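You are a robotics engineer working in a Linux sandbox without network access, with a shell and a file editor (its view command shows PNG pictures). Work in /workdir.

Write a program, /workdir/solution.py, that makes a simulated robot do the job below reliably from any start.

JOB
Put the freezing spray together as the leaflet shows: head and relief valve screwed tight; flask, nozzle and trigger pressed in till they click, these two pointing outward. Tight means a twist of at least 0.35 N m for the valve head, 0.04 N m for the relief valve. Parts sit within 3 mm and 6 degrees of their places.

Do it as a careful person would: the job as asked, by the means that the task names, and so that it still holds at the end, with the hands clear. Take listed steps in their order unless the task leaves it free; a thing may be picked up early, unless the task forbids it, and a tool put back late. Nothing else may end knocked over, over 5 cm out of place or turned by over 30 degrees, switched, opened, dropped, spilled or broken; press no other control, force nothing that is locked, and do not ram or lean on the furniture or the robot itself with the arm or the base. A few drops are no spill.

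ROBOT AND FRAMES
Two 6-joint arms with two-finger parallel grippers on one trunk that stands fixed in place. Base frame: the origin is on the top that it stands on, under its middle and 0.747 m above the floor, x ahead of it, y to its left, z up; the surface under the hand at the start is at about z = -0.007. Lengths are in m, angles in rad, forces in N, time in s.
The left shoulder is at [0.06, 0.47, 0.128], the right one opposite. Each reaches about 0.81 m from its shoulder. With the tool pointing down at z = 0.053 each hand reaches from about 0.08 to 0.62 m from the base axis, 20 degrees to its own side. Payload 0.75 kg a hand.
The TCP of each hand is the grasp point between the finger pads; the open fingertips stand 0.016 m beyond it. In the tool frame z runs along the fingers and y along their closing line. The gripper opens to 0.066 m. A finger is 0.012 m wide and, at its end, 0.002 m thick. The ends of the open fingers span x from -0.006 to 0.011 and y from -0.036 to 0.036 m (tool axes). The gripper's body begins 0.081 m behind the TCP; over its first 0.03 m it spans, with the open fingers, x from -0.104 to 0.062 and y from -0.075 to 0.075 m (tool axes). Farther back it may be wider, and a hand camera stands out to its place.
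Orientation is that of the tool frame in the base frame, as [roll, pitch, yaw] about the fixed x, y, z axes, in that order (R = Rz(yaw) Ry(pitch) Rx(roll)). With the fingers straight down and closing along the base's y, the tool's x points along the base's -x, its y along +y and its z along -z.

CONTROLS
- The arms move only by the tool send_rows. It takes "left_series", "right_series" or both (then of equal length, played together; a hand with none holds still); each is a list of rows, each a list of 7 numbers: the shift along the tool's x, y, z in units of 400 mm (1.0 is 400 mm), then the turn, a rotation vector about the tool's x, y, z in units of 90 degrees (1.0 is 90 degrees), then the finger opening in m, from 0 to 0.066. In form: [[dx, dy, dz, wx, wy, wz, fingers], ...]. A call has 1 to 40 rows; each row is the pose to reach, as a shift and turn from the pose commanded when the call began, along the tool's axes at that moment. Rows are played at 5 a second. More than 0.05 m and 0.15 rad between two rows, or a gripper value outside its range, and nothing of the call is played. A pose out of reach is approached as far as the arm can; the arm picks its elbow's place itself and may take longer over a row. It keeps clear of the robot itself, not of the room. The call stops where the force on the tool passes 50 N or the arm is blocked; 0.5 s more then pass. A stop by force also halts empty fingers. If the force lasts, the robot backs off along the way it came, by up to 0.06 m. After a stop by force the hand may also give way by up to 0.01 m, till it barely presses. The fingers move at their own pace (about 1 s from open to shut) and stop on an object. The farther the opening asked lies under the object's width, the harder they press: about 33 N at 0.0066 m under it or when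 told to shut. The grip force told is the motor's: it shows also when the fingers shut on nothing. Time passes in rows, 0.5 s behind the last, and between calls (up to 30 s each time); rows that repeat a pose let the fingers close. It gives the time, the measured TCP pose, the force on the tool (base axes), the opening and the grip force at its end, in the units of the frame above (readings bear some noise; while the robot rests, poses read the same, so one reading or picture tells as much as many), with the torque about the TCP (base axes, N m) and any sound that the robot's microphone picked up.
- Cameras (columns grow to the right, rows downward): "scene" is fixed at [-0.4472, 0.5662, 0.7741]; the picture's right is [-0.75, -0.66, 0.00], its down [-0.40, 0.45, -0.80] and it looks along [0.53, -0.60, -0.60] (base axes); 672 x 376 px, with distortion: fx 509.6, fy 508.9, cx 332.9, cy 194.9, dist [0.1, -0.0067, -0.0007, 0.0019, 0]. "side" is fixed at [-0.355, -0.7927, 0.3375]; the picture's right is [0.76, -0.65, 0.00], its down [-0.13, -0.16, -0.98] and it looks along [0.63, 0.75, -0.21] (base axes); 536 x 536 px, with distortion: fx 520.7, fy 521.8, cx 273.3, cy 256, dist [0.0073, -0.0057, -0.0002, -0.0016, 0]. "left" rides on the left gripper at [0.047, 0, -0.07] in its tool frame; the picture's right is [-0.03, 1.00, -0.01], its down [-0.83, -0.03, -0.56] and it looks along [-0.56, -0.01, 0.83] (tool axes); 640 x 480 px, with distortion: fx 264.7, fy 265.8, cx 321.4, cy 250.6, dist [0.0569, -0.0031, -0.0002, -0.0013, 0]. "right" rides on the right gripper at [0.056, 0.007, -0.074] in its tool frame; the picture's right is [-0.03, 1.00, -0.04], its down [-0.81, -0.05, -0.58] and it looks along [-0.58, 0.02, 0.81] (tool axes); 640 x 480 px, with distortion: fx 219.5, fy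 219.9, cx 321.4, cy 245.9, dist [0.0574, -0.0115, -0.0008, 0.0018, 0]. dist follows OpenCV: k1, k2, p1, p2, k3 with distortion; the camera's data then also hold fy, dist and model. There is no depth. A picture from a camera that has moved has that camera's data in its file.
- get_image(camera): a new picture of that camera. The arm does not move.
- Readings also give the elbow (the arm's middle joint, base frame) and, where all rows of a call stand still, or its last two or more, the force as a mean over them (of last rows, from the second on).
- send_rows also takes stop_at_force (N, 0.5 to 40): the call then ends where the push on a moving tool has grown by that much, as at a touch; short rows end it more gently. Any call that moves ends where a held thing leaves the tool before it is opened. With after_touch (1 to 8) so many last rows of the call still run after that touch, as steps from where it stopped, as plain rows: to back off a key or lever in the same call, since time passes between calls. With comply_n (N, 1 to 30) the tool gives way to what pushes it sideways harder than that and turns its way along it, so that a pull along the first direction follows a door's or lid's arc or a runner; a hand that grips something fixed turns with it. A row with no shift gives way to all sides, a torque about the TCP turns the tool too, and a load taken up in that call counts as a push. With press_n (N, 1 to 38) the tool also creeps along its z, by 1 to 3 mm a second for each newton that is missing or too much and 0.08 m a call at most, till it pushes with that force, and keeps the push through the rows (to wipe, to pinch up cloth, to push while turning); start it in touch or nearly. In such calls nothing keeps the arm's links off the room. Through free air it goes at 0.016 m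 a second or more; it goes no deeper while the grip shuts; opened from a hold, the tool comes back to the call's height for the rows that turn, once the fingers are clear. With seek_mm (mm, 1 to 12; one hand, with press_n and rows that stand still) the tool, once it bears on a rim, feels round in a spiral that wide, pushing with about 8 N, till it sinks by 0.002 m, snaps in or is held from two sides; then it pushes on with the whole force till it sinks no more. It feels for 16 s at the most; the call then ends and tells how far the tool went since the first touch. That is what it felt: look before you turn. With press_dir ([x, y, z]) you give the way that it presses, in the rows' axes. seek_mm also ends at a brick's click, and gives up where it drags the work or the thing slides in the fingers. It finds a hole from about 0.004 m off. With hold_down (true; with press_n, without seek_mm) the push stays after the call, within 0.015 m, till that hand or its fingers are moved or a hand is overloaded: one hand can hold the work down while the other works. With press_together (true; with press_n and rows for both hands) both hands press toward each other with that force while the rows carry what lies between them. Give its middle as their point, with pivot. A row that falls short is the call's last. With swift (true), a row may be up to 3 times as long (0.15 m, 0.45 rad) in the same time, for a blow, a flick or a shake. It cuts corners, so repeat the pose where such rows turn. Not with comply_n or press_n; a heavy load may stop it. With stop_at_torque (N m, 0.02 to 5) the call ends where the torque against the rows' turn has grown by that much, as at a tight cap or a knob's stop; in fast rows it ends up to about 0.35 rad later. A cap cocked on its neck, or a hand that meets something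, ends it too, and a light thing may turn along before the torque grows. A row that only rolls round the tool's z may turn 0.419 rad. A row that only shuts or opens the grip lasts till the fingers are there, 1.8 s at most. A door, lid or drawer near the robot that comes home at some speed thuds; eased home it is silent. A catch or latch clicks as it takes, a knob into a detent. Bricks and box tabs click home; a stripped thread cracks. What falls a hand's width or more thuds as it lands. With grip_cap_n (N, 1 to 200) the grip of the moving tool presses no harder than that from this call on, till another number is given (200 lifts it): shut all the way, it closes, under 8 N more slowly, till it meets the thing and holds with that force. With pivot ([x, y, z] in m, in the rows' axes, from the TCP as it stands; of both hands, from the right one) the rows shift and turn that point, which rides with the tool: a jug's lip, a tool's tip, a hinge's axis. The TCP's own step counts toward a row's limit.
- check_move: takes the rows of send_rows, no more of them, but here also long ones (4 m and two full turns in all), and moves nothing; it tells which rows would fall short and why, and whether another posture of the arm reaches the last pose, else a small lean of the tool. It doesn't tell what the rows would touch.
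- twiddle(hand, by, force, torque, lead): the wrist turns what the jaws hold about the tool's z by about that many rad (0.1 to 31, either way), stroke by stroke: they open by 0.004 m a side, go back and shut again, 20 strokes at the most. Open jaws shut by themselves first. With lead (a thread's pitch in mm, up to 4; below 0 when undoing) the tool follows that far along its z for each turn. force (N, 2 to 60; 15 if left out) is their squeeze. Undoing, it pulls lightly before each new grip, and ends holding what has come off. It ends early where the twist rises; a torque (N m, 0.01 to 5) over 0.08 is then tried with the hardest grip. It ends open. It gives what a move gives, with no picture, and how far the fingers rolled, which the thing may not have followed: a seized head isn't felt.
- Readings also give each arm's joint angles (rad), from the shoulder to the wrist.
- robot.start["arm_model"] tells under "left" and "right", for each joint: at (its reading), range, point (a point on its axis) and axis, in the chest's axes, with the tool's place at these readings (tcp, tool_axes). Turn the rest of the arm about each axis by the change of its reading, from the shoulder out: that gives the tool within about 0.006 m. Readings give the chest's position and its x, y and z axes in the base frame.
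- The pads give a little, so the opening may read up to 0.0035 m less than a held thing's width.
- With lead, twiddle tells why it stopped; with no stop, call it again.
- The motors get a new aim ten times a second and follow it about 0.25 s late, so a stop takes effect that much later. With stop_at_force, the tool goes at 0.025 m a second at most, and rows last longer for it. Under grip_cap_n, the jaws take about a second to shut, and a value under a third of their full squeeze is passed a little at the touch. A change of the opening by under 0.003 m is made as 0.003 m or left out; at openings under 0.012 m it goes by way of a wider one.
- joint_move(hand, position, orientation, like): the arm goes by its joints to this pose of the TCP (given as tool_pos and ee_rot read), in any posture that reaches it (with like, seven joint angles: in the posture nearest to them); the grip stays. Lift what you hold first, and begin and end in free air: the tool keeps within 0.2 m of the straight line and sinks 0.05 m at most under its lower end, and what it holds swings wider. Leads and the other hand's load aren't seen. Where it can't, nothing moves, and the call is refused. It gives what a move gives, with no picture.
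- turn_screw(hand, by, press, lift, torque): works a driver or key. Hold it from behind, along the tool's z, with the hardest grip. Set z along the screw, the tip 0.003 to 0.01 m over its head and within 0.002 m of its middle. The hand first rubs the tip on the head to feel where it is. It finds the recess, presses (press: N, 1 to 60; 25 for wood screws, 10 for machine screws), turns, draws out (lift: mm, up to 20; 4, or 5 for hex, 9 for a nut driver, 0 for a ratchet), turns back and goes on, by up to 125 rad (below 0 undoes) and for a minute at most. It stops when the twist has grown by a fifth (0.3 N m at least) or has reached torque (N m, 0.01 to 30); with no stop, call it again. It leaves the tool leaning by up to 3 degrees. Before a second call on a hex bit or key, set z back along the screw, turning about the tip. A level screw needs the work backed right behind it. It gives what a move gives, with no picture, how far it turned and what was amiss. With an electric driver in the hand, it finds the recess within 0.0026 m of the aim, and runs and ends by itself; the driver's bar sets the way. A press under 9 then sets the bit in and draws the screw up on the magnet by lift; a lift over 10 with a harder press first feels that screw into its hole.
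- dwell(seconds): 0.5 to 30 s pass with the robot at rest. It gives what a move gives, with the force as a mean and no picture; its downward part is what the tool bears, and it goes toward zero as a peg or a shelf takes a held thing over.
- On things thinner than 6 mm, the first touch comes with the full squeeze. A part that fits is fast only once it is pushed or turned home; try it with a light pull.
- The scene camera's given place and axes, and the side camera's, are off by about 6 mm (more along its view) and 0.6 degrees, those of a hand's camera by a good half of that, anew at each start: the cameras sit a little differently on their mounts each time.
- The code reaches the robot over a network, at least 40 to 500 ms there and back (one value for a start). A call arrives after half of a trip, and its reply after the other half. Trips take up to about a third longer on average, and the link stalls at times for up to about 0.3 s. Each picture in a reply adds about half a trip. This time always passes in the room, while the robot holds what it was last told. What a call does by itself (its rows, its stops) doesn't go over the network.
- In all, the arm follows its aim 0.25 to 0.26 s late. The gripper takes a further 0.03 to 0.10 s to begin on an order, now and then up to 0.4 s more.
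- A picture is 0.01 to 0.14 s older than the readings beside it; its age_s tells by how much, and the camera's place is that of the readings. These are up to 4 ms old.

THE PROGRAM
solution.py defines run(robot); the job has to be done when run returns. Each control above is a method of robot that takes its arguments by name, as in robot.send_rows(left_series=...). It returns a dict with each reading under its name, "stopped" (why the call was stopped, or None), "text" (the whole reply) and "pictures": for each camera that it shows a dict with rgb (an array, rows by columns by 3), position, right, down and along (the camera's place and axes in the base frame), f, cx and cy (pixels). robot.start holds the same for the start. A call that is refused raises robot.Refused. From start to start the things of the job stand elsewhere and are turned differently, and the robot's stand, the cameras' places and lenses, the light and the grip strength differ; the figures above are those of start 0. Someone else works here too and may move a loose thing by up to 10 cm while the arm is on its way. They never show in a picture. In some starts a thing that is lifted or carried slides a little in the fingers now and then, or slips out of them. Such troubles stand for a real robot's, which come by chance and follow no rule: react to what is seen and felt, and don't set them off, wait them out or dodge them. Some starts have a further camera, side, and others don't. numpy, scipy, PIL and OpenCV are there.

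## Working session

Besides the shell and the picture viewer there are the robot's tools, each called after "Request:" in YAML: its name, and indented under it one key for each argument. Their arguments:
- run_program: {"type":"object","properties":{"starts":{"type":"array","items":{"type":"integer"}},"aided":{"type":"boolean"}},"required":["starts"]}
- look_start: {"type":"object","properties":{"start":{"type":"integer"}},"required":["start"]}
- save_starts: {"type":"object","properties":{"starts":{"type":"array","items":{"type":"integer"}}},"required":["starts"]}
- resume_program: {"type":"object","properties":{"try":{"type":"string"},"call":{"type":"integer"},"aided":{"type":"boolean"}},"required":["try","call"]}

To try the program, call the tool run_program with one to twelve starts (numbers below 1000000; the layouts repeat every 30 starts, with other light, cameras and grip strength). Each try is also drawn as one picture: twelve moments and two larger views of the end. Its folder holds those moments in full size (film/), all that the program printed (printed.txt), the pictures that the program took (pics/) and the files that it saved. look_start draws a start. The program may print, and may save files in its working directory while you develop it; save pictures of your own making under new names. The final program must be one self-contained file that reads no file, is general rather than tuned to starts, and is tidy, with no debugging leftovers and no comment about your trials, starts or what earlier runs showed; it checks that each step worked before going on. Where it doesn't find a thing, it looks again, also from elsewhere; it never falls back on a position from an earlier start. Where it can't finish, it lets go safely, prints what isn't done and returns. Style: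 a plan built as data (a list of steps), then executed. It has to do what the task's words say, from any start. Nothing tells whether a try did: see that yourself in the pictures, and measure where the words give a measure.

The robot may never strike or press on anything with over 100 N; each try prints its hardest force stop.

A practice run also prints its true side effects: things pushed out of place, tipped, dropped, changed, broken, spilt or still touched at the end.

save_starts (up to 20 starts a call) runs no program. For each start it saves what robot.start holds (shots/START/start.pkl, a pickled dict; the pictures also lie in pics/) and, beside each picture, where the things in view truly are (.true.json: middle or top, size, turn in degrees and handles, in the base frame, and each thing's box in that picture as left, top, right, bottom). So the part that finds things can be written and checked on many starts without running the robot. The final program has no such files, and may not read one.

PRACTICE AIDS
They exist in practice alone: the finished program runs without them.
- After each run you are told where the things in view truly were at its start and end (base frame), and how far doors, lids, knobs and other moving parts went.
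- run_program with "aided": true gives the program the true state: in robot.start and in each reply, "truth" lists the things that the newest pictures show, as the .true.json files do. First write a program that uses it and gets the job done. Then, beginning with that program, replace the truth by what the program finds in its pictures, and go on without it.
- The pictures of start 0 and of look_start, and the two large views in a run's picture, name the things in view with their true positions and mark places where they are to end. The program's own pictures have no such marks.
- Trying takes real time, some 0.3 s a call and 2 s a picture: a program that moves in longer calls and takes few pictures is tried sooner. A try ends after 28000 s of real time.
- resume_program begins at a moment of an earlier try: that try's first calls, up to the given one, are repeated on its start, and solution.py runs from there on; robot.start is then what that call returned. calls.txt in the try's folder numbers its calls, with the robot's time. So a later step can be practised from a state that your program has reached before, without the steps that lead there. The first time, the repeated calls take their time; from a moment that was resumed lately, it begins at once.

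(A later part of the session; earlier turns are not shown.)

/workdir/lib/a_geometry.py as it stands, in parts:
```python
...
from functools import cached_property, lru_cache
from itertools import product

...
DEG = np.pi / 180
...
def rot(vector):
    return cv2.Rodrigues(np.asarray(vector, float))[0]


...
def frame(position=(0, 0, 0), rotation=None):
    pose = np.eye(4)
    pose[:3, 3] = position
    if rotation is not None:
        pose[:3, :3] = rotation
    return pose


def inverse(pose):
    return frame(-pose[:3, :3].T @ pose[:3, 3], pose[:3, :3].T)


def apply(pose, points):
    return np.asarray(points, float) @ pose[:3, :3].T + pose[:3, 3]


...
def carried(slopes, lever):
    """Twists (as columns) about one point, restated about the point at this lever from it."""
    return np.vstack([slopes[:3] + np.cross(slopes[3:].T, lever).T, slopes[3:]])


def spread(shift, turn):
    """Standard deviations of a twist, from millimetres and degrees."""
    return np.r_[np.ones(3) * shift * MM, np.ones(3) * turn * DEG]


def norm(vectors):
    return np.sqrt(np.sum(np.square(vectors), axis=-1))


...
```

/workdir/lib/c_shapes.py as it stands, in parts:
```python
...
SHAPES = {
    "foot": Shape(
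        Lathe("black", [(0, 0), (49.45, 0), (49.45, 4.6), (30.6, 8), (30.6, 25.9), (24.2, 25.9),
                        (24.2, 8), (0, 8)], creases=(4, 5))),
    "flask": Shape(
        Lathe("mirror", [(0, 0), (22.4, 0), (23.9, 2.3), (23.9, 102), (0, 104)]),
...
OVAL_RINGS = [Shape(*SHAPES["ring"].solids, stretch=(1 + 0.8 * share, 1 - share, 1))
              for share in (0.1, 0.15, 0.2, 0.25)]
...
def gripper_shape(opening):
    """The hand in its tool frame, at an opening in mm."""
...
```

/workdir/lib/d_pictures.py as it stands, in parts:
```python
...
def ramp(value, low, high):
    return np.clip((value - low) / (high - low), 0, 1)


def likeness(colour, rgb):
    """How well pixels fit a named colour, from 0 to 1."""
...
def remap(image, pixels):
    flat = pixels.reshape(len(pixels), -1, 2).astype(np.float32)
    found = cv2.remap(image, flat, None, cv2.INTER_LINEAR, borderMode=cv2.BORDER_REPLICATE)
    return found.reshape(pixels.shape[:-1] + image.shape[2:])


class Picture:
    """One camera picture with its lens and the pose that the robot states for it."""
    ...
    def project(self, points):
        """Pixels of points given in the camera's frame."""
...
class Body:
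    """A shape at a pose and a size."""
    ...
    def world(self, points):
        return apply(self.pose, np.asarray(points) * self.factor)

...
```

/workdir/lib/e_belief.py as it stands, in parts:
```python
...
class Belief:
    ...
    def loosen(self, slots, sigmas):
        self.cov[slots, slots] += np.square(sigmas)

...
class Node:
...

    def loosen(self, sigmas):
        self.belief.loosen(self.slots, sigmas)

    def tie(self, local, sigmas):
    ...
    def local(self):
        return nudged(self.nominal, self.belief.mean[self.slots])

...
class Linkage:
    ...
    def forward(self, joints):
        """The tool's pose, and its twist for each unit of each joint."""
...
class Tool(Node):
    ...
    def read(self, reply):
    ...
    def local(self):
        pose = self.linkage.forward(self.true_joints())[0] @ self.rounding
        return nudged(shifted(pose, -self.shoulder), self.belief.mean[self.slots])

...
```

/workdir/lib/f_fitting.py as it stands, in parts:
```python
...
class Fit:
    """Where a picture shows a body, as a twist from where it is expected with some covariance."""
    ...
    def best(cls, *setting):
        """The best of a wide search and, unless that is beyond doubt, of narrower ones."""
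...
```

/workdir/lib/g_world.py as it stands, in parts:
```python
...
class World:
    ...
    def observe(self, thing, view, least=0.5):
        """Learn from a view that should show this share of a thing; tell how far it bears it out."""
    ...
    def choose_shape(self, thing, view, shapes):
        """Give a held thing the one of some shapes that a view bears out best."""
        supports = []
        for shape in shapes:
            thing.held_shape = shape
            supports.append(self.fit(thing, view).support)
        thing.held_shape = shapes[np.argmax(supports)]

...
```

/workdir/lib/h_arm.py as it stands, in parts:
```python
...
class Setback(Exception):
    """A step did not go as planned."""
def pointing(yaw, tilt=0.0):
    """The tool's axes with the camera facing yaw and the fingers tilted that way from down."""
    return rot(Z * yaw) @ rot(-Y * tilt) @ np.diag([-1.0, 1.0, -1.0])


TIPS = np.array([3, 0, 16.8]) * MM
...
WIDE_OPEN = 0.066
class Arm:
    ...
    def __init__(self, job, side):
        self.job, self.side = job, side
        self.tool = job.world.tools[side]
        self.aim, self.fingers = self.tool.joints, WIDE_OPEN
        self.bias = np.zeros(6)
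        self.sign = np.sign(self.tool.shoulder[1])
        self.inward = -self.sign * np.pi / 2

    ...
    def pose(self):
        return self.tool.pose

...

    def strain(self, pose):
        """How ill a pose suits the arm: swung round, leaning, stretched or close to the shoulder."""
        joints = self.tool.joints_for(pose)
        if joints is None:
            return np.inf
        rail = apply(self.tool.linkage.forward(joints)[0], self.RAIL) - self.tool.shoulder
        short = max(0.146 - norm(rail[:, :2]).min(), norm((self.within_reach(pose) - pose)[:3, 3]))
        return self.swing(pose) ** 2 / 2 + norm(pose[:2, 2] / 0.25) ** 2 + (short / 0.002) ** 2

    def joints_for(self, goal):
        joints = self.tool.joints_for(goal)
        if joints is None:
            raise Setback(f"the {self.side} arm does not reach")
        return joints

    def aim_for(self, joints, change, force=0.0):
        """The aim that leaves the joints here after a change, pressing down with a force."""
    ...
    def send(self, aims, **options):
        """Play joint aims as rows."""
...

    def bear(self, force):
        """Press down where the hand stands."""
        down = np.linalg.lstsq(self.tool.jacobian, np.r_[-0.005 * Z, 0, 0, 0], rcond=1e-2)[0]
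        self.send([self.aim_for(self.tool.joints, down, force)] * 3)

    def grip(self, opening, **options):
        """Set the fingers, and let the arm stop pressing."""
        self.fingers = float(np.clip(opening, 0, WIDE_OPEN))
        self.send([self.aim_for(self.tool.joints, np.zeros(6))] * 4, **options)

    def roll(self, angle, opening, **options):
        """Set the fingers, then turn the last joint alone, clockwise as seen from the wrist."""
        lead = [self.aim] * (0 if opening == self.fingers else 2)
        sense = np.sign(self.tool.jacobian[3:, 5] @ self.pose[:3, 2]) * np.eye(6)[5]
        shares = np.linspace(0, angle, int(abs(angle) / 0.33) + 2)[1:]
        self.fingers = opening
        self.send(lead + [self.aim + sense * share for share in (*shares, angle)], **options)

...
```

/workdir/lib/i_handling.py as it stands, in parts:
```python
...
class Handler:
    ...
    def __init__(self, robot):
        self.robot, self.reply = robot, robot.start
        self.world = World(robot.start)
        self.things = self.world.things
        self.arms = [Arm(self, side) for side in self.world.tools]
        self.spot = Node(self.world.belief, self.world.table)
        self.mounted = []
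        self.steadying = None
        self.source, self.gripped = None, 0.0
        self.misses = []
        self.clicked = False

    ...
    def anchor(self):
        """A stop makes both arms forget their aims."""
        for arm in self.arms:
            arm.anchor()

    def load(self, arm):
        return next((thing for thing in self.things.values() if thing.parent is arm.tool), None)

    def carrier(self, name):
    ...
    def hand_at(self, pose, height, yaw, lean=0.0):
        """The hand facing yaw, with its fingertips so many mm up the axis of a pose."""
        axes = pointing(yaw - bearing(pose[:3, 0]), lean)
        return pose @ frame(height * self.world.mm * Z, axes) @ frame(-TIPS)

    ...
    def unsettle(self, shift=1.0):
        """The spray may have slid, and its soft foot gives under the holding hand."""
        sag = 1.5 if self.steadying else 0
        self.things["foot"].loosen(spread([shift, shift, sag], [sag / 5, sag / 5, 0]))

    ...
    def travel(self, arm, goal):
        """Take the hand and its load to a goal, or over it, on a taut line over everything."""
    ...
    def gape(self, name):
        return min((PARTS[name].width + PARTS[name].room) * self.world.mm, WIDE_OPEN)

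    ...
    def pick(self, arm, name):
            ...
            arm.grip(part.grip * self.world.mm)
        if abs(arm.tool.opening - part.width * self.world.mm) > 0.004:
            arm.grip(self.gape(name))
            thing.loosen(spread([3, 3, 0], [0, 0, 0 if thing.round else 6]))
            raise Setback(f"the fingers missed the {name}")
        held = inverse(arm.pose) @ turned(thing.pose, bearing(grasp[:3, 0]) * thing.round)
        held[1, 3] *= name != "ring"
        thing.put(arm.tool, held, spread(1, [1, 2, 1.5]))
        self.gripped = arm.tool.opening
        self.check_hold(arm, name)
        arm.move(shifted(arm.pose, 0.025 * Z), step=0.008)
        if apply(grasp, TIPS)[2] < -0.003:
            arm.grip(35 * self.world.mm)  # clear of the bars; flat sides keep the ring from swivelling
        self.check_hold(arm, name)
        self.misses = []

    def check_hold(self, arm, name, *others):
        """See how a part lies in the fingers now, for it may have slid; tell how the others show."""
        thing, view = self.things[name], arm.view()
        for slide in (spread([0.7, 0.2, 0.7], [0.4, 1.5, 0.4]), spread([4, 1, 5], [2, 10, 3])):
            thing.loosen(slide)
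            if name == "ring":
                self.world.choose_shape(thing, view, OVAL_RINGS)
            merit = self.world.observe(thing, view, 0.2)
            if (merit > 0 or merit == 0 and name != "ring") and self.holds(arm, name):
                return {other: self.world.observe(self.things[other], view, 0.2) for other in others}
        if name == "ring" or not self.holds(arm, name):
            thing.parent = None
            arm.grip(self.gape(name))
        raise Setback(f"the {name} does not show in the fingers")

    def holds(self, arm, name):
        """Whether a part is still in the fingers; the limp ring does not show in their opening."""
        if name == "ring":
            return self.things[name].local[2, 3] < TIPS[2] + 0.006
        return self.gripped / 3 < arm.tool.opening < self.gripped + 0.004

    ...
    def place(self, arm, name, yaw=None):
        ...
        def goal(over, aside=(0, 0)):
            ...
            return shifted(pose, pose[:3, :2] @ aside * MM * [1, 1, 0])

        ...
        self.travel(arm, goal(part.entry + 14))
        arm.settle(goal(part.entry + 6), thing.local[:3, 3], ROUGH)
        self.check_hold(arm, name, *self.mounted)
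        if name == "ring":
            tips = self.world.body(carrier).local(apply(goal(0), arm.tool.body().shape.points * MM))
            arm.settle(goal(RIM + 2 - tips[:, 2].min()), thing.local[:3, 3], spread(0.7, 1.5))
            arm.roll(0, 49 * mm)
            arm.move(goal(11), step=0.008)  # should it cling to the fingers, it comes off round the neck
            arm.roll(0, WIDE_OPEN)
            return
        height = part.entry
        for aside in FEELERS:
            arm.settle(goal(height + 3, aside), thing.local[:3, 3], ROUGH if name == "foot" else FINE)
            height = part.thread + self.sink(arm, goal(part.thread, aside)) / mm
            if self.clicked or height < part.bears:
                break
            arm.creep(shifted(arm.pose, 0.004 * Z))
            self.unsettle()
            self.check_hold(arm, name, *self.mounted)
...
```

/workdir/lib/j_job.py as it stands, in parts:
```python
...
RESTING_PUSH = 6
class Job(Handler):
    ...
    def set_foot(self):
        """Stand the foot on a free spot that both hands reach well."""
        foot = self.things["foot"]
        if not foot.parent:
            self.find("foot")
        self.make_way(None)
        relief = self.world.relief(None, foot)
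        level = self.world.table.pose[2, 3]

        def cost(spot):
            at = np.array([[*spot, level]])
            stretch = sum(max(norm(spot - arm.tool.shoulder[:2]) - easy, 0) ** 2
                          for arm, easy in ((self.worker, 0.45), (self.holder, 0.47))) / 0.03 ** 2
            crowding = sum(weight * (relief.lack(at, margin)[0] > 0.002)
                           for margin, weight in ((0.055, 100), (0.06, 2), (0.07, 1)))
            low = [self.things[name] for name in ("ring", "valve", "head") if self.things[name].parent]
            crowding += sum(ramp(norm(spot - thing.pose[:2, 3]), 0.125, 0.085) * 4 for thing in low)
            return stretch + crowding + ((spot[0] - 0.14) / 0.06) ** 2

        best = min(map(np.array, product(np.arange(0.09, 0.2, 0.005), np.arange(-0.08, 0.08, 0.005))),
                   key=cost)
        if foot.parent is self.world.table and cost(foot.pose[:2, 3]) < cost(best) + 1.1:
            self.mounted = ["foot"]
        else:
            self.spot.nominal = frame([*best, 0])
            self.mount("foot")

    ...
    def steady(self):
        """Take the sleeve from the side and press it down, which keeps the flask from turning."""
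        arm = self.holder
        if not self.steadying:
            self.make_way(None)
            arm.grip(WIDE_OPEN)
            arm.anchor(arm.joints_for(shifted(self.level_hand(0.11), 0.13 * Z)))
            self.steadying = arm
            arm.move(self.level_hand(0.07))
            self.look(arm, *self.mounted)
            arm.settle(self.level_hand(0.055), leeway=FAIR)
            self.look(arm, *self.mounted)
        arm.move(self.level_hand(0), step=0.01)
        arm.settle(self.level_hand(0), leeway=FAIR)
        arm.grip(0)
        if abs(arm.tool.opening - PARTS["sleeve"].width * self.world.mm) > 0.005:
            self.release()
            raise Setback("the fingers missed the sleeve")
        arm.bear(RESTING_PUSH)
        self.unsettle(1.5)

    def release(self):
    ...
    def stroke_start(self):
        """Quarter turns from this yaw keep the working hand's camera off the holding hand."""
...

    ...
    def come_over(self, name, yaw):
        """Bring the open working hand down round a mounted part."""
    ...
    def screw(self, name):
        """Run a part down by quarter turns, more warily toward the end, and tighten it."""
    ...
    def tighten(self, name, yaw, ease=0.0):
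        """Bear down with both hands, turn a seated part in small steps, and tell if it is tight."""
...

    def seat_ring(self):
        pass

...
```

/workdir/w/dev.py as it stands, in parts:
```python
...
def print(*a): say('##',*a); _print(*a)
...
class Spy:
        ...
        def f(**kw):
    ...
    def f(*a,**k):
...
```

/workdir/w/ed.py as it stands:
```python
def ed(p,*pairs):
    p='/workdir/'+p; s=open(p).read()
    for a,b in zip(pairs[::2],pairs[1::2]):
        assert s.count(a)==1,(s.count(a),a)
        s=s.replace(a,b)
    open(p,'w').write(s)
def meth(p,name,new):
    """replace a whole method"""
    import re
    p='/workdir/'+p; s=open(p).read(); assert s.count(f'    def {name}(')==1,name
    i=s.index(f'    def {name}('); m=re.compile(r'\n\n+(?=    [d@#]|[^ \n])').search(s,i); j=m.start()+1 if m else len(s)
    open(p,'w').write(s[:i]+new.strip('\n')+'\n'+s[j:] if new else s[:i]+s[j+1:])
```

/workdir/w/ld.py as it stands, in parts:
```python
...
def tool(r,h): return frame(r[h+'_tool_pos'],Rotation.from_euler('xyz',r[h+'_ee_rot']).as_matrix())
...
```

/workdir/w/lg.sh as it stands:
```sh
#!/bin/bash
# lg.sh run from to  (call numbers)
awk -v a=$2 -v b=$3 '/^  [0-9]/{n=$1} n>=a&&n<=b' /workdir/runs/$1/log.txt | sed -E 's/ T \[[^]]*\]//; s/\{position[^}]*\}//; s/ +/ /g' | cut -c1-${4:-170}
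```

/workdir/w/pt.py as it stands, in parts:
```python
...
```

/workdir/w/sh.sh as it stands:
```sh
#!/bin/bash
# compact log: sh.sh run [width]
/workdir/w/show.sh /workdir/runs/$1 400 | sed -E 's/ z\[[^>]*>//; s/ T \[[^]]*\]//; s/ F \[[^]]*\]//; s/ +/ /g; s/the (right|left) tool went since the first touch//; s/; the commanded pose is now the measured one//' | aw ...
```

```bash
cd /workdir && python3 - <<'E'
import sys; sys.path.insert(0,'w')
from ed import *
ed('lib/a_geometry.py','from itertools import product','from itertools import accumulate, product')
meth('lib/j_job.py','seat_ring','''
    def ring_bulge(self, swing):
        """Look from one side how far the ring stands out from under the head, in mm on average."""
        arm, head = self.worker, self.things["head"]
        yaw = arm.inward + arm.sign * swing * DEG
        self.travel(arm, self.hand_at(head.pose, 58, yaw) @ frame(0.025 * X))
        self.unsettle()
        view = arm.view()
        self.world.observe(head, view)
        band = [[rot((yaw + angle * DEG) * Z) @ [-radius, 0, -3] * self.world.mm + head.pose[:3, 3]
                 for radius in np.arange(23, 31, 0.25)] for angle in range(-64, 65, 4)]
        pixels = view.picture.project(apply(inverse(view.camera.pose), band))
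        return 8 * likeness("orange", remap(view.picture.rgb, pixels)).mean()

    def seat_ring(self):
        """The head's last turn may drag the ring out; then ease the head and tighten it anew."""
        yaw = self.stroke_start() - 40 * DEG
        for allowed in np.linspace(0.25, 0.5, 6):
            if all(bulge < allowed for bulge in accumulate(map(self.ring_bulge, (150, 30, -90)))):
                return
            self.come_over("head", yaw)
            if not self.tighten("head", yaw, ease=38 * DEG):
                self.screw("head")
        raise Setback("the ring stands out from under the head")
''')
meth('lib/h_arm.py','bear','''
    def bear(self, force):
        """Press down where the hand stands, or over where it has taken its stand."""
        joints, ways = self.tool.joints, np.linalg.pinv(self.tool.jacobian, 1e-2)
        if self.stand is not None:
            joints = self.stand + ways[:, 2] * (self.tool.jacobian[2] @ (joints - self.stand))
        self.send([self.aim_for(joints, -0.005 * ways[:, 2], force)] * 3)
''')
ed('lib/h_arm.py','''        self.bias = np.zeros(6)
''','''        self.bias, self.stand = np.zeros(6), None
''','''    def strain(self, pose):''','''    def as_read(self, pose):
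        """Where the robot takes the hand to be at a true pose, as it keeps clear of itself."""
        return self.tool.linkage.forward(self.joints_for(pose))[0]

    def strain(self, pose):''','''        joints = self.tool.joints_for(pose)
        if joints is None:
            return np.inf
        rail = apply(self.tool.linkage.forward(joints)[0], self.RAIL) - self.tool.shoulder
''','''        if self.tool.joints_for(pose) is None:
            return np.inf
        rail = apply(self.as_read(pose), self.RAIL) - self.tool.shoulder
''')
ed('lib/j_job.py','''        arm.bear(RESTING_PUSH)
        self.unsettle(1.5)
''','''        arm.stand = arm.tool.joints
        arm.bear(RESTING_PUSH)
        self.unsettle(1.5)
''','''        if arm:
            arm.roll(0, WIDE_OPEN)
''','''        if arm:
            arm.stand = None
            arm.roll(0, WIDE_OPEN)
''','''        level = self.world.table.pose[2, 3]

''','''        level = self.world.table.pose[2, 3]
        holding = frame([0.13, 0, 0.07], pointing(self.holder.inward, 86 * DEG))
        trunk = (holding - self.holder.as_read(holding))[:2, 3]

''','''            low = [self.things''','''            crowding += 100 * ramp(norm(spot - trunk), 0.115, 0.09) ** 2
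            low = [self.things''')
ed('lib/i_handling.py','''        for arm in self.arms:
            arm.anchor()
''','''        for arm in self.arms:
            try:
                arm.anchor()
            except Setback:
                arm.aim = arm.tool.joints
''')
E
export OMP_NUM_THREADS=1 OPENBLAS_NUM_THREADS=1; w/lg.sh 078_start130 664 682 130; python3 w/pt.py 078_start130 664 681 nozzle
```

```text
 664 t1142.6 {right: 2} [135. -10.4 212.8] F [3.4, 16.8, 3.8] op4.2 g33.1
 665 t1144.0 {right: 2} [135. -10.4 212.8] F [3.4, 15.1, 1.8] op4.2 g33.3
 666 t1145.3 {right: 2} [135.4 -10.9 215.1] F [4.4, 20.6, 5.5] op4.2 g32.9
 667 t1146.7 {right: 2} [135.9 -11.6 213.9] F [0.3, -6.9, -6.0] op4.2 g33.2
 668 t1148.0 {right: 2} [135. -10.8 214.4] F [2.3, 18.9, 4.5] op4.2 g33.0
 669 t1149.5 {right: 2} [135.9 -10.5 210.4] F [-0.2, 6.3, 8.2] op4.2 g33.1
 670 t1150.8 {right: 2} [136.3 -10.4 205.5] F [-1.4, -6.3, -0.2] op4.2 g33.4
 671 t1152.0 {right: 2} [137.2 -10.5 203.7] F [3.0, 23.5, 9.1] op4.2 g33.3
 672 t1153.4 {right: 2} [138.4 -9.9 201.8] F [2.7, 14.5, 8.2] op4.2 g33.1
 673 t1154.7 {right: 2} [138.8 -9.7 200.3] F [2.1, -2.0, 3.5] op4.2 g33.1
 674 t1156.0 {right: 2} [138.7 -9.8 200.3] F [3.3, 7.1, 9.5] op4.2 g32.9
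 675 t1157.3 {right: 2} [138.7 -9.8 200.3] F [4.4, 12.6, 16.0] op4.2 g33.1
sink left -1.9 False
 676 t1158.9 {right: 3} [139.2 -10. 200. ] F [3.2, 14.7, 10.1] op4.2 g32.6
 677 t1160.5 {right: 3} [139.7 -10.2 199.7] F [3.6, 16.8, 14.4] op4.2 g33.1
 678 t1162.0 {right: 3} [140.1 -12.1 194.5] F [2.3, 6.5, 8.6] op4.2 g33.2
 679 t1163.5 {right: 3} [140. -12.1 194.5] F [3.4, 21.5, 6.1] op4.2 g33.3
 680 t1165.1 {right: 4} [139.2 -11.7 193.4] F [2.8, 17.4, 7.4] op20.4 g0.0 heard: thud
 681 t1166.9 {right: 4} [139.2 -12.2 204.4] F [-4.1, -22.0, -10.2] op20.4 g0.0
 682 t1169.5 {right: 8} [129.6 -12.8 205.6] F [2.3, 20.2, 5.8] op20.4 g0.1
 fit 683r foot sup0.70 seen0.28 len205 m0.5 [-0.6 -0.3 0.1 -0. -0. -0. ]
 fit 683r sleeve sup0.73 seen0.40 len205 m1.3 [ 0.5 -0.3 1. 0.3 0.2 0. ]
 fit 683r head sup0.80 seen0.50 len268 m1.0 [-0.4 0.1 -0.3 -0.1 0.2 -0. ]
 fit 683r valve sup0.59 seen1.00 len86 m0.7 [-0.2 -0.1 -0.1 0.1 -0.2 0. ]
 fit 683r trigger sup0.84 seen0.72 len143 m0.6 [ 0.1 0.1 0.1 -0.1 0.1 -0.2]
 fit 683r nozzle sup0.17 seen1.00 len522 m0.8 [-0.5 -0.1 1.4 -0.3 0.4 -0.1]
yaw -0.4 nozzle[ 35. -22.7 -157.2]y-163t110
664 r [135.  -10.4 212.8] Fz4 op4.2 | [-3.  2.  1.] y-1 t33 H6 t0 
665 r [135.  -10.4 212.8] Fz2 op4.2 | [-3.  2.  1.] y-1 t33 H6 t0 
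666 r [135.4 -10.9 215.1] Fz6 op4.2 | [-2.  1.  4.] y-1 t33 H6 t0 
667 r [135.9 -11.6 213.9] Fz-6 op4.2 | [-2.  0.  3.] y-2 t33 H6 t0 
668 r [135.  -10.8 214.4] Fz4 op4.2 | [-3.  2.  3.] y-1 t33 H6 t0 
669 r [135.9 -10.5 210.4] Fz8 op4.2 | [-2.  2. -1.] y-1 t33 H6 t0 
670 r [136.3 -10.4 205.5] Fz-0 op4.2 | [-2.  2. -6.] y-1 t33 H6 t0 
671 r [137.2 -10.5 203.7] Fz9 op4.2 | [-1.  2. -8.] y-1 t33 H6 t0 
672 r [138.4  -9.9 201.8] Fz8 op4.2 | [ 0.  3. -9.] y-1 t33 H6 t0 
673 r [138.8  -9.7 200.3] Fz4 op4.2 | [  1.   3. -11.] y-1 t33 H6 t0 
674 r [138.7  -9.8 200.3] Fz10 op4.2 | [  1.   2. -11.] y-1 t33 H6 t0 
675 r [138.7  -9.8 200.3] Fz16 op4.2 | [  1.   2. -11.] y-1 t33 H6 t0 
676 r [139.2 -10.  200. ] Fz10 op4.2 | [  1.   2. -11.] y-1 t33 H6 t0 
677 r [139.7 -10.2 199.7] Fz14 op4.2 | [  2.   2. -11.] y-1 t33 H6 t0 
678 r [140.1 -12.1 194.5] Fz9 op4.2 | [  2.   0. -17.] y-2 t33 H6 t0 
679 r [140.  -12.1 194.5] Fz6 op4.2 | [  2.   0. -17.] y-2 t33 H6 t0 
680 r [139.2 -11.7 193.4] Fz7 op20.4 | [  37.  -19. -157.] y-163 t110 H6 t0 thud
681 r [139.2 -12.2 204.4] Fz-10 op20.4 | [  37.  -19. -157.] y-163 t110 H6 t0 
```

```bash
cd /workdir && export OMP_NUM_THREADS=1 OPENBLAS_NUM_THREADS=1; python3 w/pt.py 078_start130 640 664 nozzle | cut -c1-90; w/lg.sh 078_start130 636 664 130 | grep "fit.*nozzle"; python3 w/pv.py 078_start130 4 1 646 650 652 662 2>&1 | tail -1; cat w/pv.py
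```

```text
640 r [ -12.  -205.9   55.9] Fz5 op21.0 | [-149. -195. -122.] y-157 t0 H6 t0 
641 r [ -11.8 -205.    56.8] Fz-2 op21.0 | [-149. -195. -122.] y-157 t0 H6 t0 
642 r [ -11.9 -205.4   57.2] Fz-2 op21.0 | [-149. -195. -122.] y-157 t0 H6 t0 
643 r [ -12.  -205.4   57.2] Fz-1 op4.5 | [-149. -195. -122.] y-156 t1 H6 t0 
645 r [ -13.  -207.    81.5] Fz-11 op4.5 | [-149. -196.  -98.] y-156 t1 H6 t0 
647 r [154.  -70.6 206.1] Fz-10 op4.2 | [ 23. -61.  12.] y0 t14 H6 t0 
649 r [128.  -11.2 222.8] Fz-11 op4.2 | [-3. -0. 31.] y-1 t12 H6 t0 
650 r [128.7 -10.6 207.4] Fz12 op4.2 | [-2.  0. 15.] y0 t12 H6 t0 
651 r [128.6 -10.9 207.3] Fz-3 op4.2 | [-3. -1. 15.] y0 t12 H6 t0 
652 r [129.1 -10.9 207. ] Fz19 op4.2 | [-2.  0. 14.] y0 t13 H6 t0 
653 r [130.6 -11.7 206.2] Fz5 op4.2 | [-2. -1. 10.] y0 t17 H6 t0 
654 r [134.6 -12.1 205.7] Fz6 op4.5 | [-1. -1.  1.] y0 t26 H6 t0 
655 r [136.5 -12.1 204.8] Fz8 op4.2 | [-1.  1. -6.] y-1 t31 H6 t0 
656 r [136.9 -11.9 204.4] Fz6 op4.2 | [-1. -0. -7.] y-1 t33 H6 t0 
657 r [136.8 -11.9 204.3] Fz7 op4.2 | [-2. -0. -7.] y-1 t33 H6 t0 
658 r [136.7 -11.9 204.2] Fz7 op4.2 | [-2. -0. -8.] y-1 t33 H6 t0 
660 r [131.9 -11.3 206.9] Fz-10 op4.2 | [-5.  0. -5.] y-2 t34 H6 t0 
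661 r [131.5 -10.3 207.7] Fz7 op4.2 | [-7.  2. -5.] y-1 t34 H6 t0 
662 r [132.5 -10.1 208.7] Fz6 op4.2 | [-6.  2. -4.] y-1 t34 H6 t0 
663 r [134.1 -10.2 210.6] Fz1 op4.2 | [-4.  2. -2.] y-1 t34 H6 t0 
664 r [135.  -10.4 212.8] Fz4 op4.2 | [-3.  2.  1.] y-1 t33 H6 t0 
 fit 639r nozzle sup0.88 seen0.93 len573 m1.0 [ 0.3 0.1 -0.5 -0. -0.2 0.1]
 fit 644r nozzle sup0.91 seen0.72 len495 m1.2 [-0.1 -0. -1.1 -0.7 -0.4 0.6]
 fit 646r nozzle sup0.92 seen0.73 len499 m0.4 [ 0.1 0. -0.2 -0.1 -0.2 0.1]
 fit 648r nozzle sup0.54 seen0.73 len474 m2.3 [-0.8 -0.2 -1.6 -0.1 1.8 0.1]
 fit 659r nozzle sup0.38 seen0.74 len484 m1.3 [-0.1 0. -0.6 -0.2 -0. -0.5]
 fit 659r nozzle sup0.75 seen0.74 len384 m4.4 [ -9.2 -1.1 -19.2 0.3 1.5 -0. ]
IndexError: list index out of range
# pv.py run cols crop(1/0) n...   pictures by log index
exec(open('/workdir/w/ld.py').read())
L,_,_=load('/workdir/runs/'+sys.argv[1]); cols=int(sys.argv[2]); crop=float(sys.argv[3]); tl=[]
for n in sys.argv[4:]:
    if ':' in n: r,n=n.split(':'); L=load('/workdir/runs/'+r)[0]
    im=cv2.imread(list(L[int(n)]['pictures'].values())[-1]['file'])[::-1,::-1]; w,h=int(320*crop),int(240*crop); cy=min(280,480-h)
    im=cv2.resize((255*(im[cy-h:cy+h,320-w:320+w]/255)**.75).astype(np.uint8),(400,300),interpolation=cv2.INTER_AREA if crop>.75 else cv2.INTER_CUBIC); cv2.putText(im,n,(5,18),0,.55,(0,255,255),1); tl.append(im)
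sheet(tl,cols)
```

```bash
cd /workdir && export OMP_NUM_THREADS=1 OPENBLAS_NUM_THREADS=1; python3 w/pv.py 078_start130 3 0.6 646 648 659; cat lib/f_fitting.py; for s in 132 133 135 138; do grep -A400 "^in hand nozzle" runs/078_start$s/log.txt | grep -E "fit.* nozzle|sink left|snap" | head -5 | cut -c1-100; done
```

```text
# ---------------------------------------------------------------- finding a shape in a picture

SCATTER = qmc.Sobol(6, seed=1).random(512)
SCATTER_NORMAL = ndtri(0.005 + 0.99 * SCATTER)


def edge_scores(picture, camera, outline, pivot, twists, level, count=90):
    """How well the outline lies on edges of its colour, for each of many twists about pivot."""
    share = np.cumsum(outline.weights) / outline.weights.sum()
    chosen = np.searchsorted(share, (np.arange(count) + 0.5) / count)
    turns = camera[:3, :3].T @ Rotation.from_rotvec(twists[:, 3:]).as_matrix()
    points = ((outline.points[chosen] - pivot) @ turns.transpose(0, 2, 1)
              + apply(inverse(camera), pivot + twists[:, :3])[:, None])
    pixels = picture.project(points)
    inside = picture.contains(pixels)
    direction = np.round(bearing(outline.normals[chosen].T) / np.pi * 8) % 8
    pixels[..., 1] += direction * picture.size[1]
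    scores = np.zeros(inside.shape)
    for colour in set(outline.colour[chosen]):
        mine = outline.colour[chosen] == colour
        scores[:, mine] = remap(picture.edge_maps(colour)[level], pixels[:, mine] / 2 ** level)
    return (scores * inside).mean(1) / 255


class Fit:
    """Where a picture shows a body, as a twist from where it is expected with some covariance."""

    def __init__(self, picture, camera, body, screens, prior, breadth=1.3):
        self.picture, self.camera, self.body = picture, camera, body
        self.screens, self.prior = screens, prior
        self.twist = np.zeros(6)
        self.support = self.seen = self.length = 0.0
        if self.hunt(breadth):
            self.polish()

    @classmethod
    def best(cls, *setting):
        """The best of a wide search and, unless that is beyond doubt, of narrower ones."""
        fits = []
        for breadth in (1.3, 0.45, 0):
            fits.append(cls(*setting, breadth))
            if not 0.1 < fits[0].support < 0.85:
                break
        return max(fits, key=lambda fit: fit.support - 0.003 * fit.surprise ** 2)

    @property
    def pose(self):
        return nudged(self.body.pose, self.twist)

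    def outline(self):
        body = Body(self.body.shape, self.pose, self.body.scale)
        outline = Outline(self.picture, self.camera, body, self.screens)
        self.seen, self.length = len(outline.index) / max(outline.whole, 1), outline.lengths.sum()
        return outline if len(outline.index) >= 10 and self.length > 30 else None

    def hunt(self, breadth):
        """Try many twists within so many standard deviations, and narrow them down on the best."""
        outline = self.outline()
        if not outline:
            return False
        root = np.linalg.cholesky(self.prior)
        slopes = outline.slopes(self.pose) @ root * np.sqrt(2 / len(outline.index))
        _, sway, ways = np.linalg.svd(slopes, full_matrices=False)
        width, place = sway[0] * breadth, np.zeros(6)
        while width > 1:
            tries = SCATTER_NORMAL * np.minimum(width / (sway + 1e-9), breadth) @ ways
            level = int(np.clip(np.log2(width) - 0.3, 0, 4))
            scores = edge_scores(self.picture, self.camera, outline, self.pose[:3, 3],
                                 tries @ root.T, level)
            scores *= np.exp(-0.004 * norm(place + tries) ** 2)
            order = np.argsort(-scores)[:8]
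            close = norm((tries[order] - tries[order[0]]) @ ways.T * sway) < 1.5 * width
            place = place + tries[order[close]].mean(0)
            self.twist, width = root @ place, width * 0.65
            outline = self.outline()
            if not outline:
                return False
        return True

    def polish(self):
        """Pull the outline onto the nearest edges, and count how much of it they bear out."""
        for reach in (5, 3.5, 2.5, 2, 2):
            outline = self.outline()
            if not outline:
                return
            offsets, strength = self.picture.edge_offsets(outline.pixels, outline.normals, reach)
            trust = ramp(strength, 1.5, 4) * self.colouring(outline, offsets)
            weights = (trust * np.minimum(1, outline.lengths / 5) * (3 / reach) ** 2
                       / (1 + (2.5 * offsets / reach) ** 2) ** 2)
            slopes = outline.slopes(self.pose)
            self.information = slopes.T @ (slopes * weights[:, None])
            self.pull = slopes.T @ (weights * offsets) + self.information @ self.twist
            self.twist = self.prior @ np.linalg.solve(np.eye(6) + self.information @ self.prior,
                                                      self.pull)
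        self.support = np.average(trust * ramp(abs(offsets), 1.6, 0.8), weights=outline.weights)

    def colouring(self, outline, offsets):
        """How well the pixels just inside the edges fit the body's colours."""
        depths = offsets[:, None] - np.array([1, 2, 3])
        rgb = remap(self.picture.rgb,
                    outline.pixels[:, None] + outline.normals[:, None] * depths[..., None])
        fits = np.zeros(len(offsets))
        for colour in set(outline.colour):
            mine = outline.colour == colour
            fits[mine] = likeness(colour, rgb[mine]).max(1)
        return fits

    @property
    def surprise(self):
        return np.sqrt(self.twist @ np.linalg.solve(self.prior, self.twist))
    fit 698r nozzle sup0.91 seen0.79 len461 m0.2 [-0.   0.   0.1 -0.  -0.1 -0. ]
    fit 703r nozzle sup0.91 seen0.78 len460 m0.4 [-0.   0.   0.1  0.2  0.1  0.1]
sink left 6.0 False
    fit 731r nozzle sup0.80 seen1.00 len453 m1.5 [ 0.3 -0.6  2.   0.7  0.2  3.5]
sink left 4.1 False
    fit 651r nozzle sup0.90 seen0.62 len480 m0.4 [-0.1  0.1  0.2  0.1  0.1  0. ]
    fit 654r nozzle sup0.88 seen0.62 len483 m0.5 [ 0.2  0.1  0.3  0.1 -0.3 -0. ]
sink left 10.3 False
    fit 666r nozzle sup0.85 seen0.62 len483 m0.5 [-0.1 -0.1  0.2 -0.3  0.3 -0. ]
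sink left 6.7 False
    fit 679r nozzle sup0.90 seen0.80 len516 m0.4 [ 0.   0.1  0.2  0.2 -0.1  0. ]
    fit 684r nozzle sup0.86 seen0.80 len511 m1.1 [-0.5 -0.2 -0.2 -0.3  1.2  0.1]
sink left 4.3 False
  705 t967.8  {right: 3} [182.   10.1 183.5] F [5.2, 19.7, 23.5] T [-0.26, -0.09, -0.03] op4.5 g29.3
    fit 711r nozzle sup0.89 seen0.91 len256 m1.5 [ 0.2 -0.8  0.1  0.3 -0.1  0.4]
    fit 664r nozzle sup0.94 seen0.79 len536 m0.3 [ 0.  -0.   0.2  0.  -0.1  0. ]
    fit 667r nozzle sup0.94 seen0.79 len535 m0.5 [-0.  -0.1  0.2  0.1  0.1  0.1]
sink left 3.5 False
  683 t1002.6  {right: 3} [153.2 -11.7 183.9] F [2.0, 7.2, 13.8] T [-0.2, -0.03, -0.01] op4.3 g33.3 
    fit 689r nozzle sup0.91 seen0.92 len269 m1.6 [ 0.1 -0.   0.8 -0.3  0.4  0.1]
```

View /workdir/w/a.png

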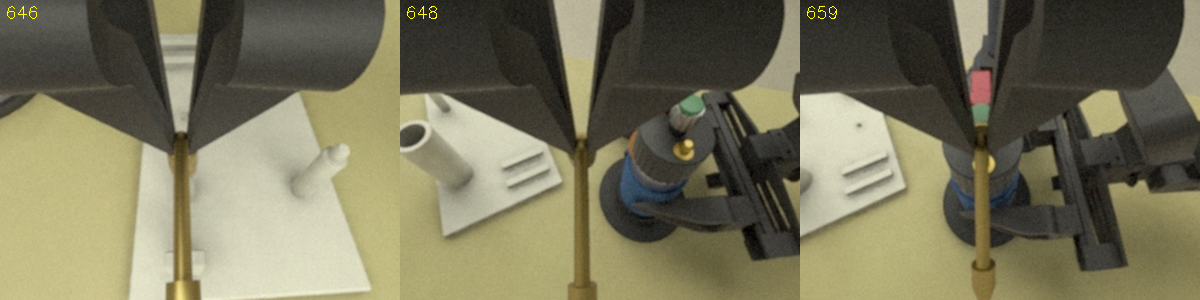

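```bash
cd /workdir && w/lg.sh 078_start130 644 659 110 | grep -v -E "fit.*(foot|sleeve|flask|valve|trigger|head)" | sed -E 's/ F \[[^]]*\]//'; grep -A4 "^== 13" runs/078_start130/log.txt | head -0; sed -n 1,12p w/ld.py
```

```text
 645 t1109.8 {right: 6} [ -13. -207. 81.5] op4.5 g32.9
 fit 646r nozzle sup0.92 seen0.73 len499 m0.4 [ 0.1 0. -0.2 -0.1 -0.2 0.1]
in hand nozzle swing -61 [ 0.3 -0.1 1.1] [0.3 0.9] op -0.7
 647 t1117.5 {right: 30} [154. -70.6 206.1] op4.2 g33.0
 fit 648r nozzle sup0.54 seen0.73 len474 m2.3 [-0.8 -0.2 -1.6 -0.1 1.8 0.1]
 649 t1122.4 {right: 12} [128. -11.2 222.8] op4.2 g33.2
 650 t1124.1 {right: 4} [128.7 -10.6 207.4] op4.2 g33.3
 651 t1125.4 {right: 2} [128.6 -10.9 207.3] op4.2 g32.3
 652 t1126.7 {right: 2} [129.1 -10.9 207. ] op4.2 g33.3
 653 t1128.0 {right: 2} [130.6 -11.7 206.2] op4.2 g33.1
 654 t1129.2 {right: 2} [134.6 -12.1 205.7] op4.5 g33.3
 655 t1130.5 {right: 2} [136.5 -12.1 204.8] op4.2 g33.2
 656 t1131.8 {right: 2} [136.9 -11.9 204.4] op4.2 g33.3
 657 t1133.1 {right: 2} [136.8 -11.9 204.3] op4.2 g32.7
 658 t1134.4 {right: 2} [136.7 -11.9 204.2] op4.2 g33.1
 fit 659r nozzle sup0.38 seen0.74 len484 m1.3 [-0.1 0. -0.6 -0.2 -0. -0.5]
 fit 659r nozzle sup0.75 seen0.74 len384 m4.4 [ -9.2 -1.1 -19.2 0.3 1.5 -0. ]
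import glob,pickle,sys,os,time
PIXEL_SHIFT=float(os.environ.get('PS',0))
for _f in sorted(glob.glob('/workdir/lib/*.py')): exec(compile(open(_f).read(),_f,'exec'))
np.set_printoptions(precision=2,suppress=True,linewidth=200)
def tool(r,h): return frame(r[h+'_tool_pos'],Rotation.from_euler('xyz',r[h+'_ee_rot']).as_matrix())
def canvas(pic,s=2): return cv2.resize((255*(pic.rgb[...,::-1]/255)**.7).astype(np.uint8),None,fx=s,fy=s,interpolation=cv2.INTER_CUBIC)
def dots(im,px,col=(0,255,255),s=2):
    for u in px: cv2.circle(im,tuple(int(v) for v in np.round(((u+.5)*s-.5)*8)),5,col,-1,cv2.LINE_AA,3)
NAMES=dict(foot='spray foot',flask='spray flask',sleeve='insulating sleeve',ring='seal ring',tube='dip tube',head='valve head',valve='relief valve',nozzle='spray nozzle',trigger='spray trigger',stand='spray parts stand')
def tpose(T,n,k):
    t=T[NAMES[n]]; R=rot(Z*(t.get('yaw',0)+(180 if n=='trigger' else 0))*DEG)
    z=t['foot_top_z'][0] if 'foot_top_z' in t else t['top_z']-.0045*k
```

```bash
cd /workdir && grep -n -A12 "self.size_up(arm, name, goal" old/v078/i_handling.py; w/lg.sh 078_start138 662 672 110 | grep -v -E "fit.*(foot|sleeve|flask|valve|trigger|head)" | sed -E 's/ F \[[^]]*\]//'; sed -n 648,660p runs/078_start130/calls.txt | cut -c1-80
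```

```text
320:        self.size_up(arm, name, goal(part.entry + 14))
321-        self.travel(arm, goal(part.entry + 14))
322-        arm.settle(goal(part.entry + 6), thing.local[:3, 3], ROUGH)
323-        self.check_hold(arm, name, *self.mounted)
324-        if name == "ring":
325-            tips = self.world.body(carrier).local(apply(goal(0), arm.tool.body().shape.points * MM))
326-            arm.settle(goal(RIM + 2 - tips[:, 2].min()), thing.local[:3, 3], spread(0.7, 1.5))
327-            arm.roll(0, 49 * mm)
328-            arm.move(goal(11), step=0.008)  # should it cling to the fingers, it comes off round the neck
329-            arm.roll(0, WIDE_OPEN)
330-            return
331-        height = part.entry
332-        for aside in FEELERS:
 663 t978.8 {right: 19} [181.7 -70.9 208. ] op4.3 g33.2
 fit 664r nozzle sup0.94 seen0.79 len536 m0.3 [ 0. -0. 0.2 0. -0.1 0. ]
 665 t982.2 {right: 9} [153.5 -13.2 226.2] op4.3 g33.3
 666 t983.7 {right: 4} [153.4 -12.2 199.2] op4.3 g33.2
 fit 667r nozzle sup0.94 seen0.79 len535 m0.5 [-0. -0.1 0.2 0.1 0.1 0.1]
 668 t985.9 {right: 2} [153.5 -11.8 199.2] op4.3 g33.4
 669 t986.9 {right: 2} [152.9 -11.8 197.6] op4.3 g33.1
 670 t988.0 {right: 2} [153.4 -12.1 197.3] op4.3 g32.7
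 671 t989.1 {right: 2} [153.1 -11.2 197.2] op4.3 g33.0
 672 t990.2 {right: 2} [153.7 -10.8 195.2] op4.3 g32.8
648 1118.0 s get_image
649 1122.4 s send_rows
650 1124.1 s send_rows
651 1125.4 s send_rows
652 1126.7 s send_rows
653 1128.0 s send_rows
654 1129.2 s send_rows
655 1130.5 s send_rows
656 1131.8 s send_rows
657 1133.1 s send_rows
658 1134.4 s send_rows
659 1134.8 s get_image
660 1137.4 s send_rows
```

```bash
cd /workdir && export OMP_NUM_THREADS=1 OPENBLAS_NUM_THREADS=1; python3 - <<'E'
import sys; sys.path.insert(0,'w')
from ed import *
ed('lib/e_belief.py','''    def loosen(self, sigmas):
        self.belief.loosen(self.slots, sigmas)
''','''    def loosen(self, sigmas, pivot=None):
        """Allow that the frame has moved, and turned about its origin or a point of its parent."""
        ways = carried(np.diag(sigmas), 0 * Z if pivot is None else self.local[:3, 3] - pivot)
        self.belief.cov[np.ix_(self.slots, self.slots)] += ways @ ways.T
''')
meth('lib/i_handling.py','check_hold','''
    def check_hold(self, arm, name, *others):
        """See how a part lies in the fingers now, for it may have slid; tell how others show."""
        thing, view = self.things[name], arm.view()
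        for slide in (spread([0.6, 0.2, 0.7], [0.4, 1.5, 0.4]), spread([3, 0.5, 4], [2, 13, 3])):
            thing.loosen(slide, TIPS)
            if name == "ring":
                self.world.choose_shape(thing, view, OVAL_RINGS)
            fit = self.world.fit(thing, view)
            if not fit or fit.support > 0.5 + max(self.shown - 0.12, 0):
                break
        self.shown = self.world.observe(thing, view, 0.2)
        if (self.shown > 0 or self.shown == 0 and name != "ring") and self.holds(arm, name):
            return {other: self.world.observe(self.things[other], view, 0.2) for other in others}
        if name == "ring" or not self.holds(arm, name):
            thing.parent = None
            arm.grip(self.gape(name))
        raise Setback(f"the {name} does not show in the fingers")
''')
ed('lib/i_handling.py','self.source, self.gripped = None, 0.0','self.source, self.gripped, self.shown = None, 0.0, 0.0',
'        self.gripped = arm.tool.opening\n','        self.gripped, self.shown = arm.tool.opening, 0.0\n',
'''        self.travel(arm, goal(part.entry + 14))
''','''        self.travel(arm, goal(part.entry + 14))
        self.check_hold(arm, name)
''')
E
sed -n 13,40p w/ld.py; cat > w/t1.py <<'E'
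exec(open('/workdir/w/ld.py').read())
run='/workdir/runs/078_start130'; L=load(run)[0]; F=[f for f in pickle.load(open(run+'/fits.pkl','rb')) if f['bodies'][0][0]=='nozzle' and f['held']]
f0=[f for f in F if f['n']==648][0]
hand=lambda f:min([b for b in f['bodies'] if not isinstance(b[0],str)],key=lambda b:norm((b[1]-f['camera'])[:3,3]))
H=hand(f0)[1]; P=f0['bodies'][0][1]
W=np.kron(np.eye(2),H[:3,:3])@carried(np.diag(spread([3,.5,4],[2,13,3])),(inverse(H)@P)[:3,3]-TIPS)
for n in(646,648,659):
    d=L[n]['pictures']['right']; d=dict(d,rgb=cv2.imread(d['file'])[...,::-1])
    fit=Fit.best(Picture(d,f0['cast']),f0['camera'],Body(SHAPES['nozzle'],P,f0['bodies'][0][2]),[Body(gripper_shape(hand(f0)[0]),H)],f0['prior']+W@W.T)
    print(n,round(fit.support,2),round(fit.surprise,1),np.kron(np.eye(2),H[:3,:3].T)@fit.twist/spread(1,1))
E
python3 w/t1.py; w/sh.sh 078_start131 150 | grep -E "nozzle" | head -12;  w/lg.sh 078_start131 835 853 130 | grep -v -E "fit" | sed -E 's/ F \[[^]]*\]//' | tail -22
```

```text
    return frame(np.r_[t['centre'][:2],z+(.05*k if n=='trigger' else 0)]+R@X*k*dict(nozzle=-.0285,trigger=-.0155).get(n,0),R)
def tile(fit,label='',S=240):
    o=fit.outline()
    if o is None: return np.zeros((S,S,3),np.uint8)
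    lo,hi=o.pixels.min(0),o.pixels.max(0); c=(lo+hi)/2; s=S*.8/(hi-lo).max()
    im=cv2.warpAffine((255*(fit.picture.rgb[...,::-1].clip(0,255)/255)**.8).astype(np.uint8),np.array([[s,0,S/2-s*c[0]],[0,s,S/2-s*c[1]]]),(S,S),flags=cv2.INTER_CUBIC)
    for u in o.pixels: cv2.circle(im,tuple(int(v) for v in ((u-c)*s+S/2)*8),6,(255,255,0),-1,cv2.LINE_AA,3)
    im=im[::-1,::-1].copy(); cv2.putText(im,f'{label} {fit.support:.2f} s{fit.seen:.1f}',(2,12),0,.42,(0,0,0),3); cv2.putText(im,f'{label} {fit.support:.2f} s{fit.seen:.1f}',(2,12),0,.42,(0,255,255),1); return im
def sheet(tl,cols=8,out='/workdir/w/a.png'):
    tl=list(tl)
    while len(tl)%cols: tl.append(0*tl[0])
    cv2.imwrite(out,np.vstack([np.hstack(tl[i:i+cols]) for i in range(0,len(tl),cols)]))
def load(d):
    """log with pictures, truth, scale"""
    L=pickle.load(open(d+'/log.pkl','rb')); T={}; F={c:sorted(glob.glob(f'{d}/pics/*_{c}.png'),key=lambda f:int(os.path.basename(f).split('_')[0])) for c in('left','right','scene','side')}
    if len(F['left']+F['right'])>sum(c in('left','right') for r in L for c in r.get('pictures',{})): print('picture count differs')
    for i,r in enumerate(L):
        for t in r.get('truth',[]): T.setdefault(t['name'],t)
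        for c,p in r.get('pictures',{}).items():
            if p['rgb'] is None: p['file']=F[c].pop(0) if F[c] else None
    return L,T,(T['spray parts stand']['size'][0]/.22 if T else None)
def pic(p): return p if p['rgb'] is not None else {**p,'rgb':cv2.imread(p['file'])[...,::-1]}
def views_of(w,L,first=1,last=None):
    out=[]; rep=L[0]
    for i,r in enumerate(L[:last]):
        if 'time' in r: rep=r; continue
        for h,c in r['pictures'].items():
            if h in w.tools and i>=first: v=View(w.cameras[h],rep,pic(c)); v.n=i; v.tool=w.tools[h]; out.append(v)
646 0.88 0.6 [ 1.21 -0.25  2.04  0.45  2.02 -0.  ]
648 0.94 1.3 [ -6.22   0.25   1.88  -0.6  -15.37   0.62]
659 0.92 2.7 [-16.1    0.16   0.47  -0.04 -33.35   0.19]
search nozzle 8 False [0. 0. 0.] 0 <nozzle [0.064, -0.321, 0.045] y55.0 t1
search nozzle 10 False [0. 0. 0.] 0 <nozzle [0.064, -0.321, 0.045] y55.0 t1
## Setback (find the parts): not found: nozzle
search nozzle 1 False [0. 0. 0.] 0 <nozzle [0.064, -0.321, 0.045] y55.0 t1
search nozzle 8 False [0. 0. 0.] 0 <nozzle [0.064, -0.321, 0.045] y55.0 t1
search nozzle 10 False [0. 0. 0.] 0 <nozzle [0.064, -0.321, 0.045] y55.0 t1
## Setback (find the parts): not found: nozzle
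search nozzle 1 True [ 48.9 -335.4 23.5] 55 <nozzle [0.064, -0.321, 0.045] y55.0 t1
== 13 mount nozzle call 797 real 3666 k 0.953
in hand nozzle swing 142 [-3.9 -3.8 3.7] [-6.2 29.2] op -0.9
## Setback (press the nozzle on, pointing outward): the right arm does not reach
== 13 mount nozzle call 816 real 3757 k 0.953
 835 t1498.2 {right: 2} [ 46.3 -330.6 72.4] op4.2 g33.4
 836 t1499.6 {right: 2} [ 46.5 -331.2 71.2] op4.2 g33.1
 837 t1501.0 {right: 2} [ 46.5 -331.5 70.5] op4.2 g33.2
 838 t1502.4 {right: 2} [ 46.5 -331.7 70.2] op4.2 g32.6
sink left -0.8 False
 839 t1504.2 {right: 4} [ 46.5 -331.2 67.8] op20.2 g0.0
 840 t1506.2 {right: 5} [ 47.2 -332.4 95.4] op20.2 g0.0
 841 t1512.4 {right: 26} [ 175.8 -388.2 222.7] op20.2 g0.1
 842 t1514.6 {left: 4} [120. -39.7 61. ] op65.9 g0.1
 843 t1516.2 {left: 3} [118.9 -35.3 72. ] op65.9 g0.1
 844 t1517.6 {left: 2} [119.1 -34.8 69.5] op65.9 g0.1
 845 t1519.0 {left: 2} [118.6 -32.8 73.3] op65.9 g0.1
 846 t1520.4 {left: 2} [119.2 -30.7 71.8] op65.9 g0.0
 847 t1521.9 {left: 2} [119.9 -30.7 69.2] op65.9 g0.2
 848 t1523.5 {left: 3} [116.7 -16.3 68.8] op65.9 g0.0
 849 t1525.3 {left: 4} [112.2 7.8 69.7] op65.9 g0.0
 850 t1526.7 {left: 2} [111.9 8.9 71.6] op65.9 g0.1
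 851 t1528.5 {left: 4} [108.1 43.8 72.9] op65.9 g0.1
 852 t1531.0 {left: 7} [103.5 76.6 204.7] op65.9 g0.1
 853 t1534.8 joint_movel {} [181.9 371.5 217.3] op65.9 g0.0
## Not done: press the nozzle on, pointing outward; check that the valve head is still tight; clear the hands and check the spray
## 854 calls, 3928 s, cpu 118 s
```

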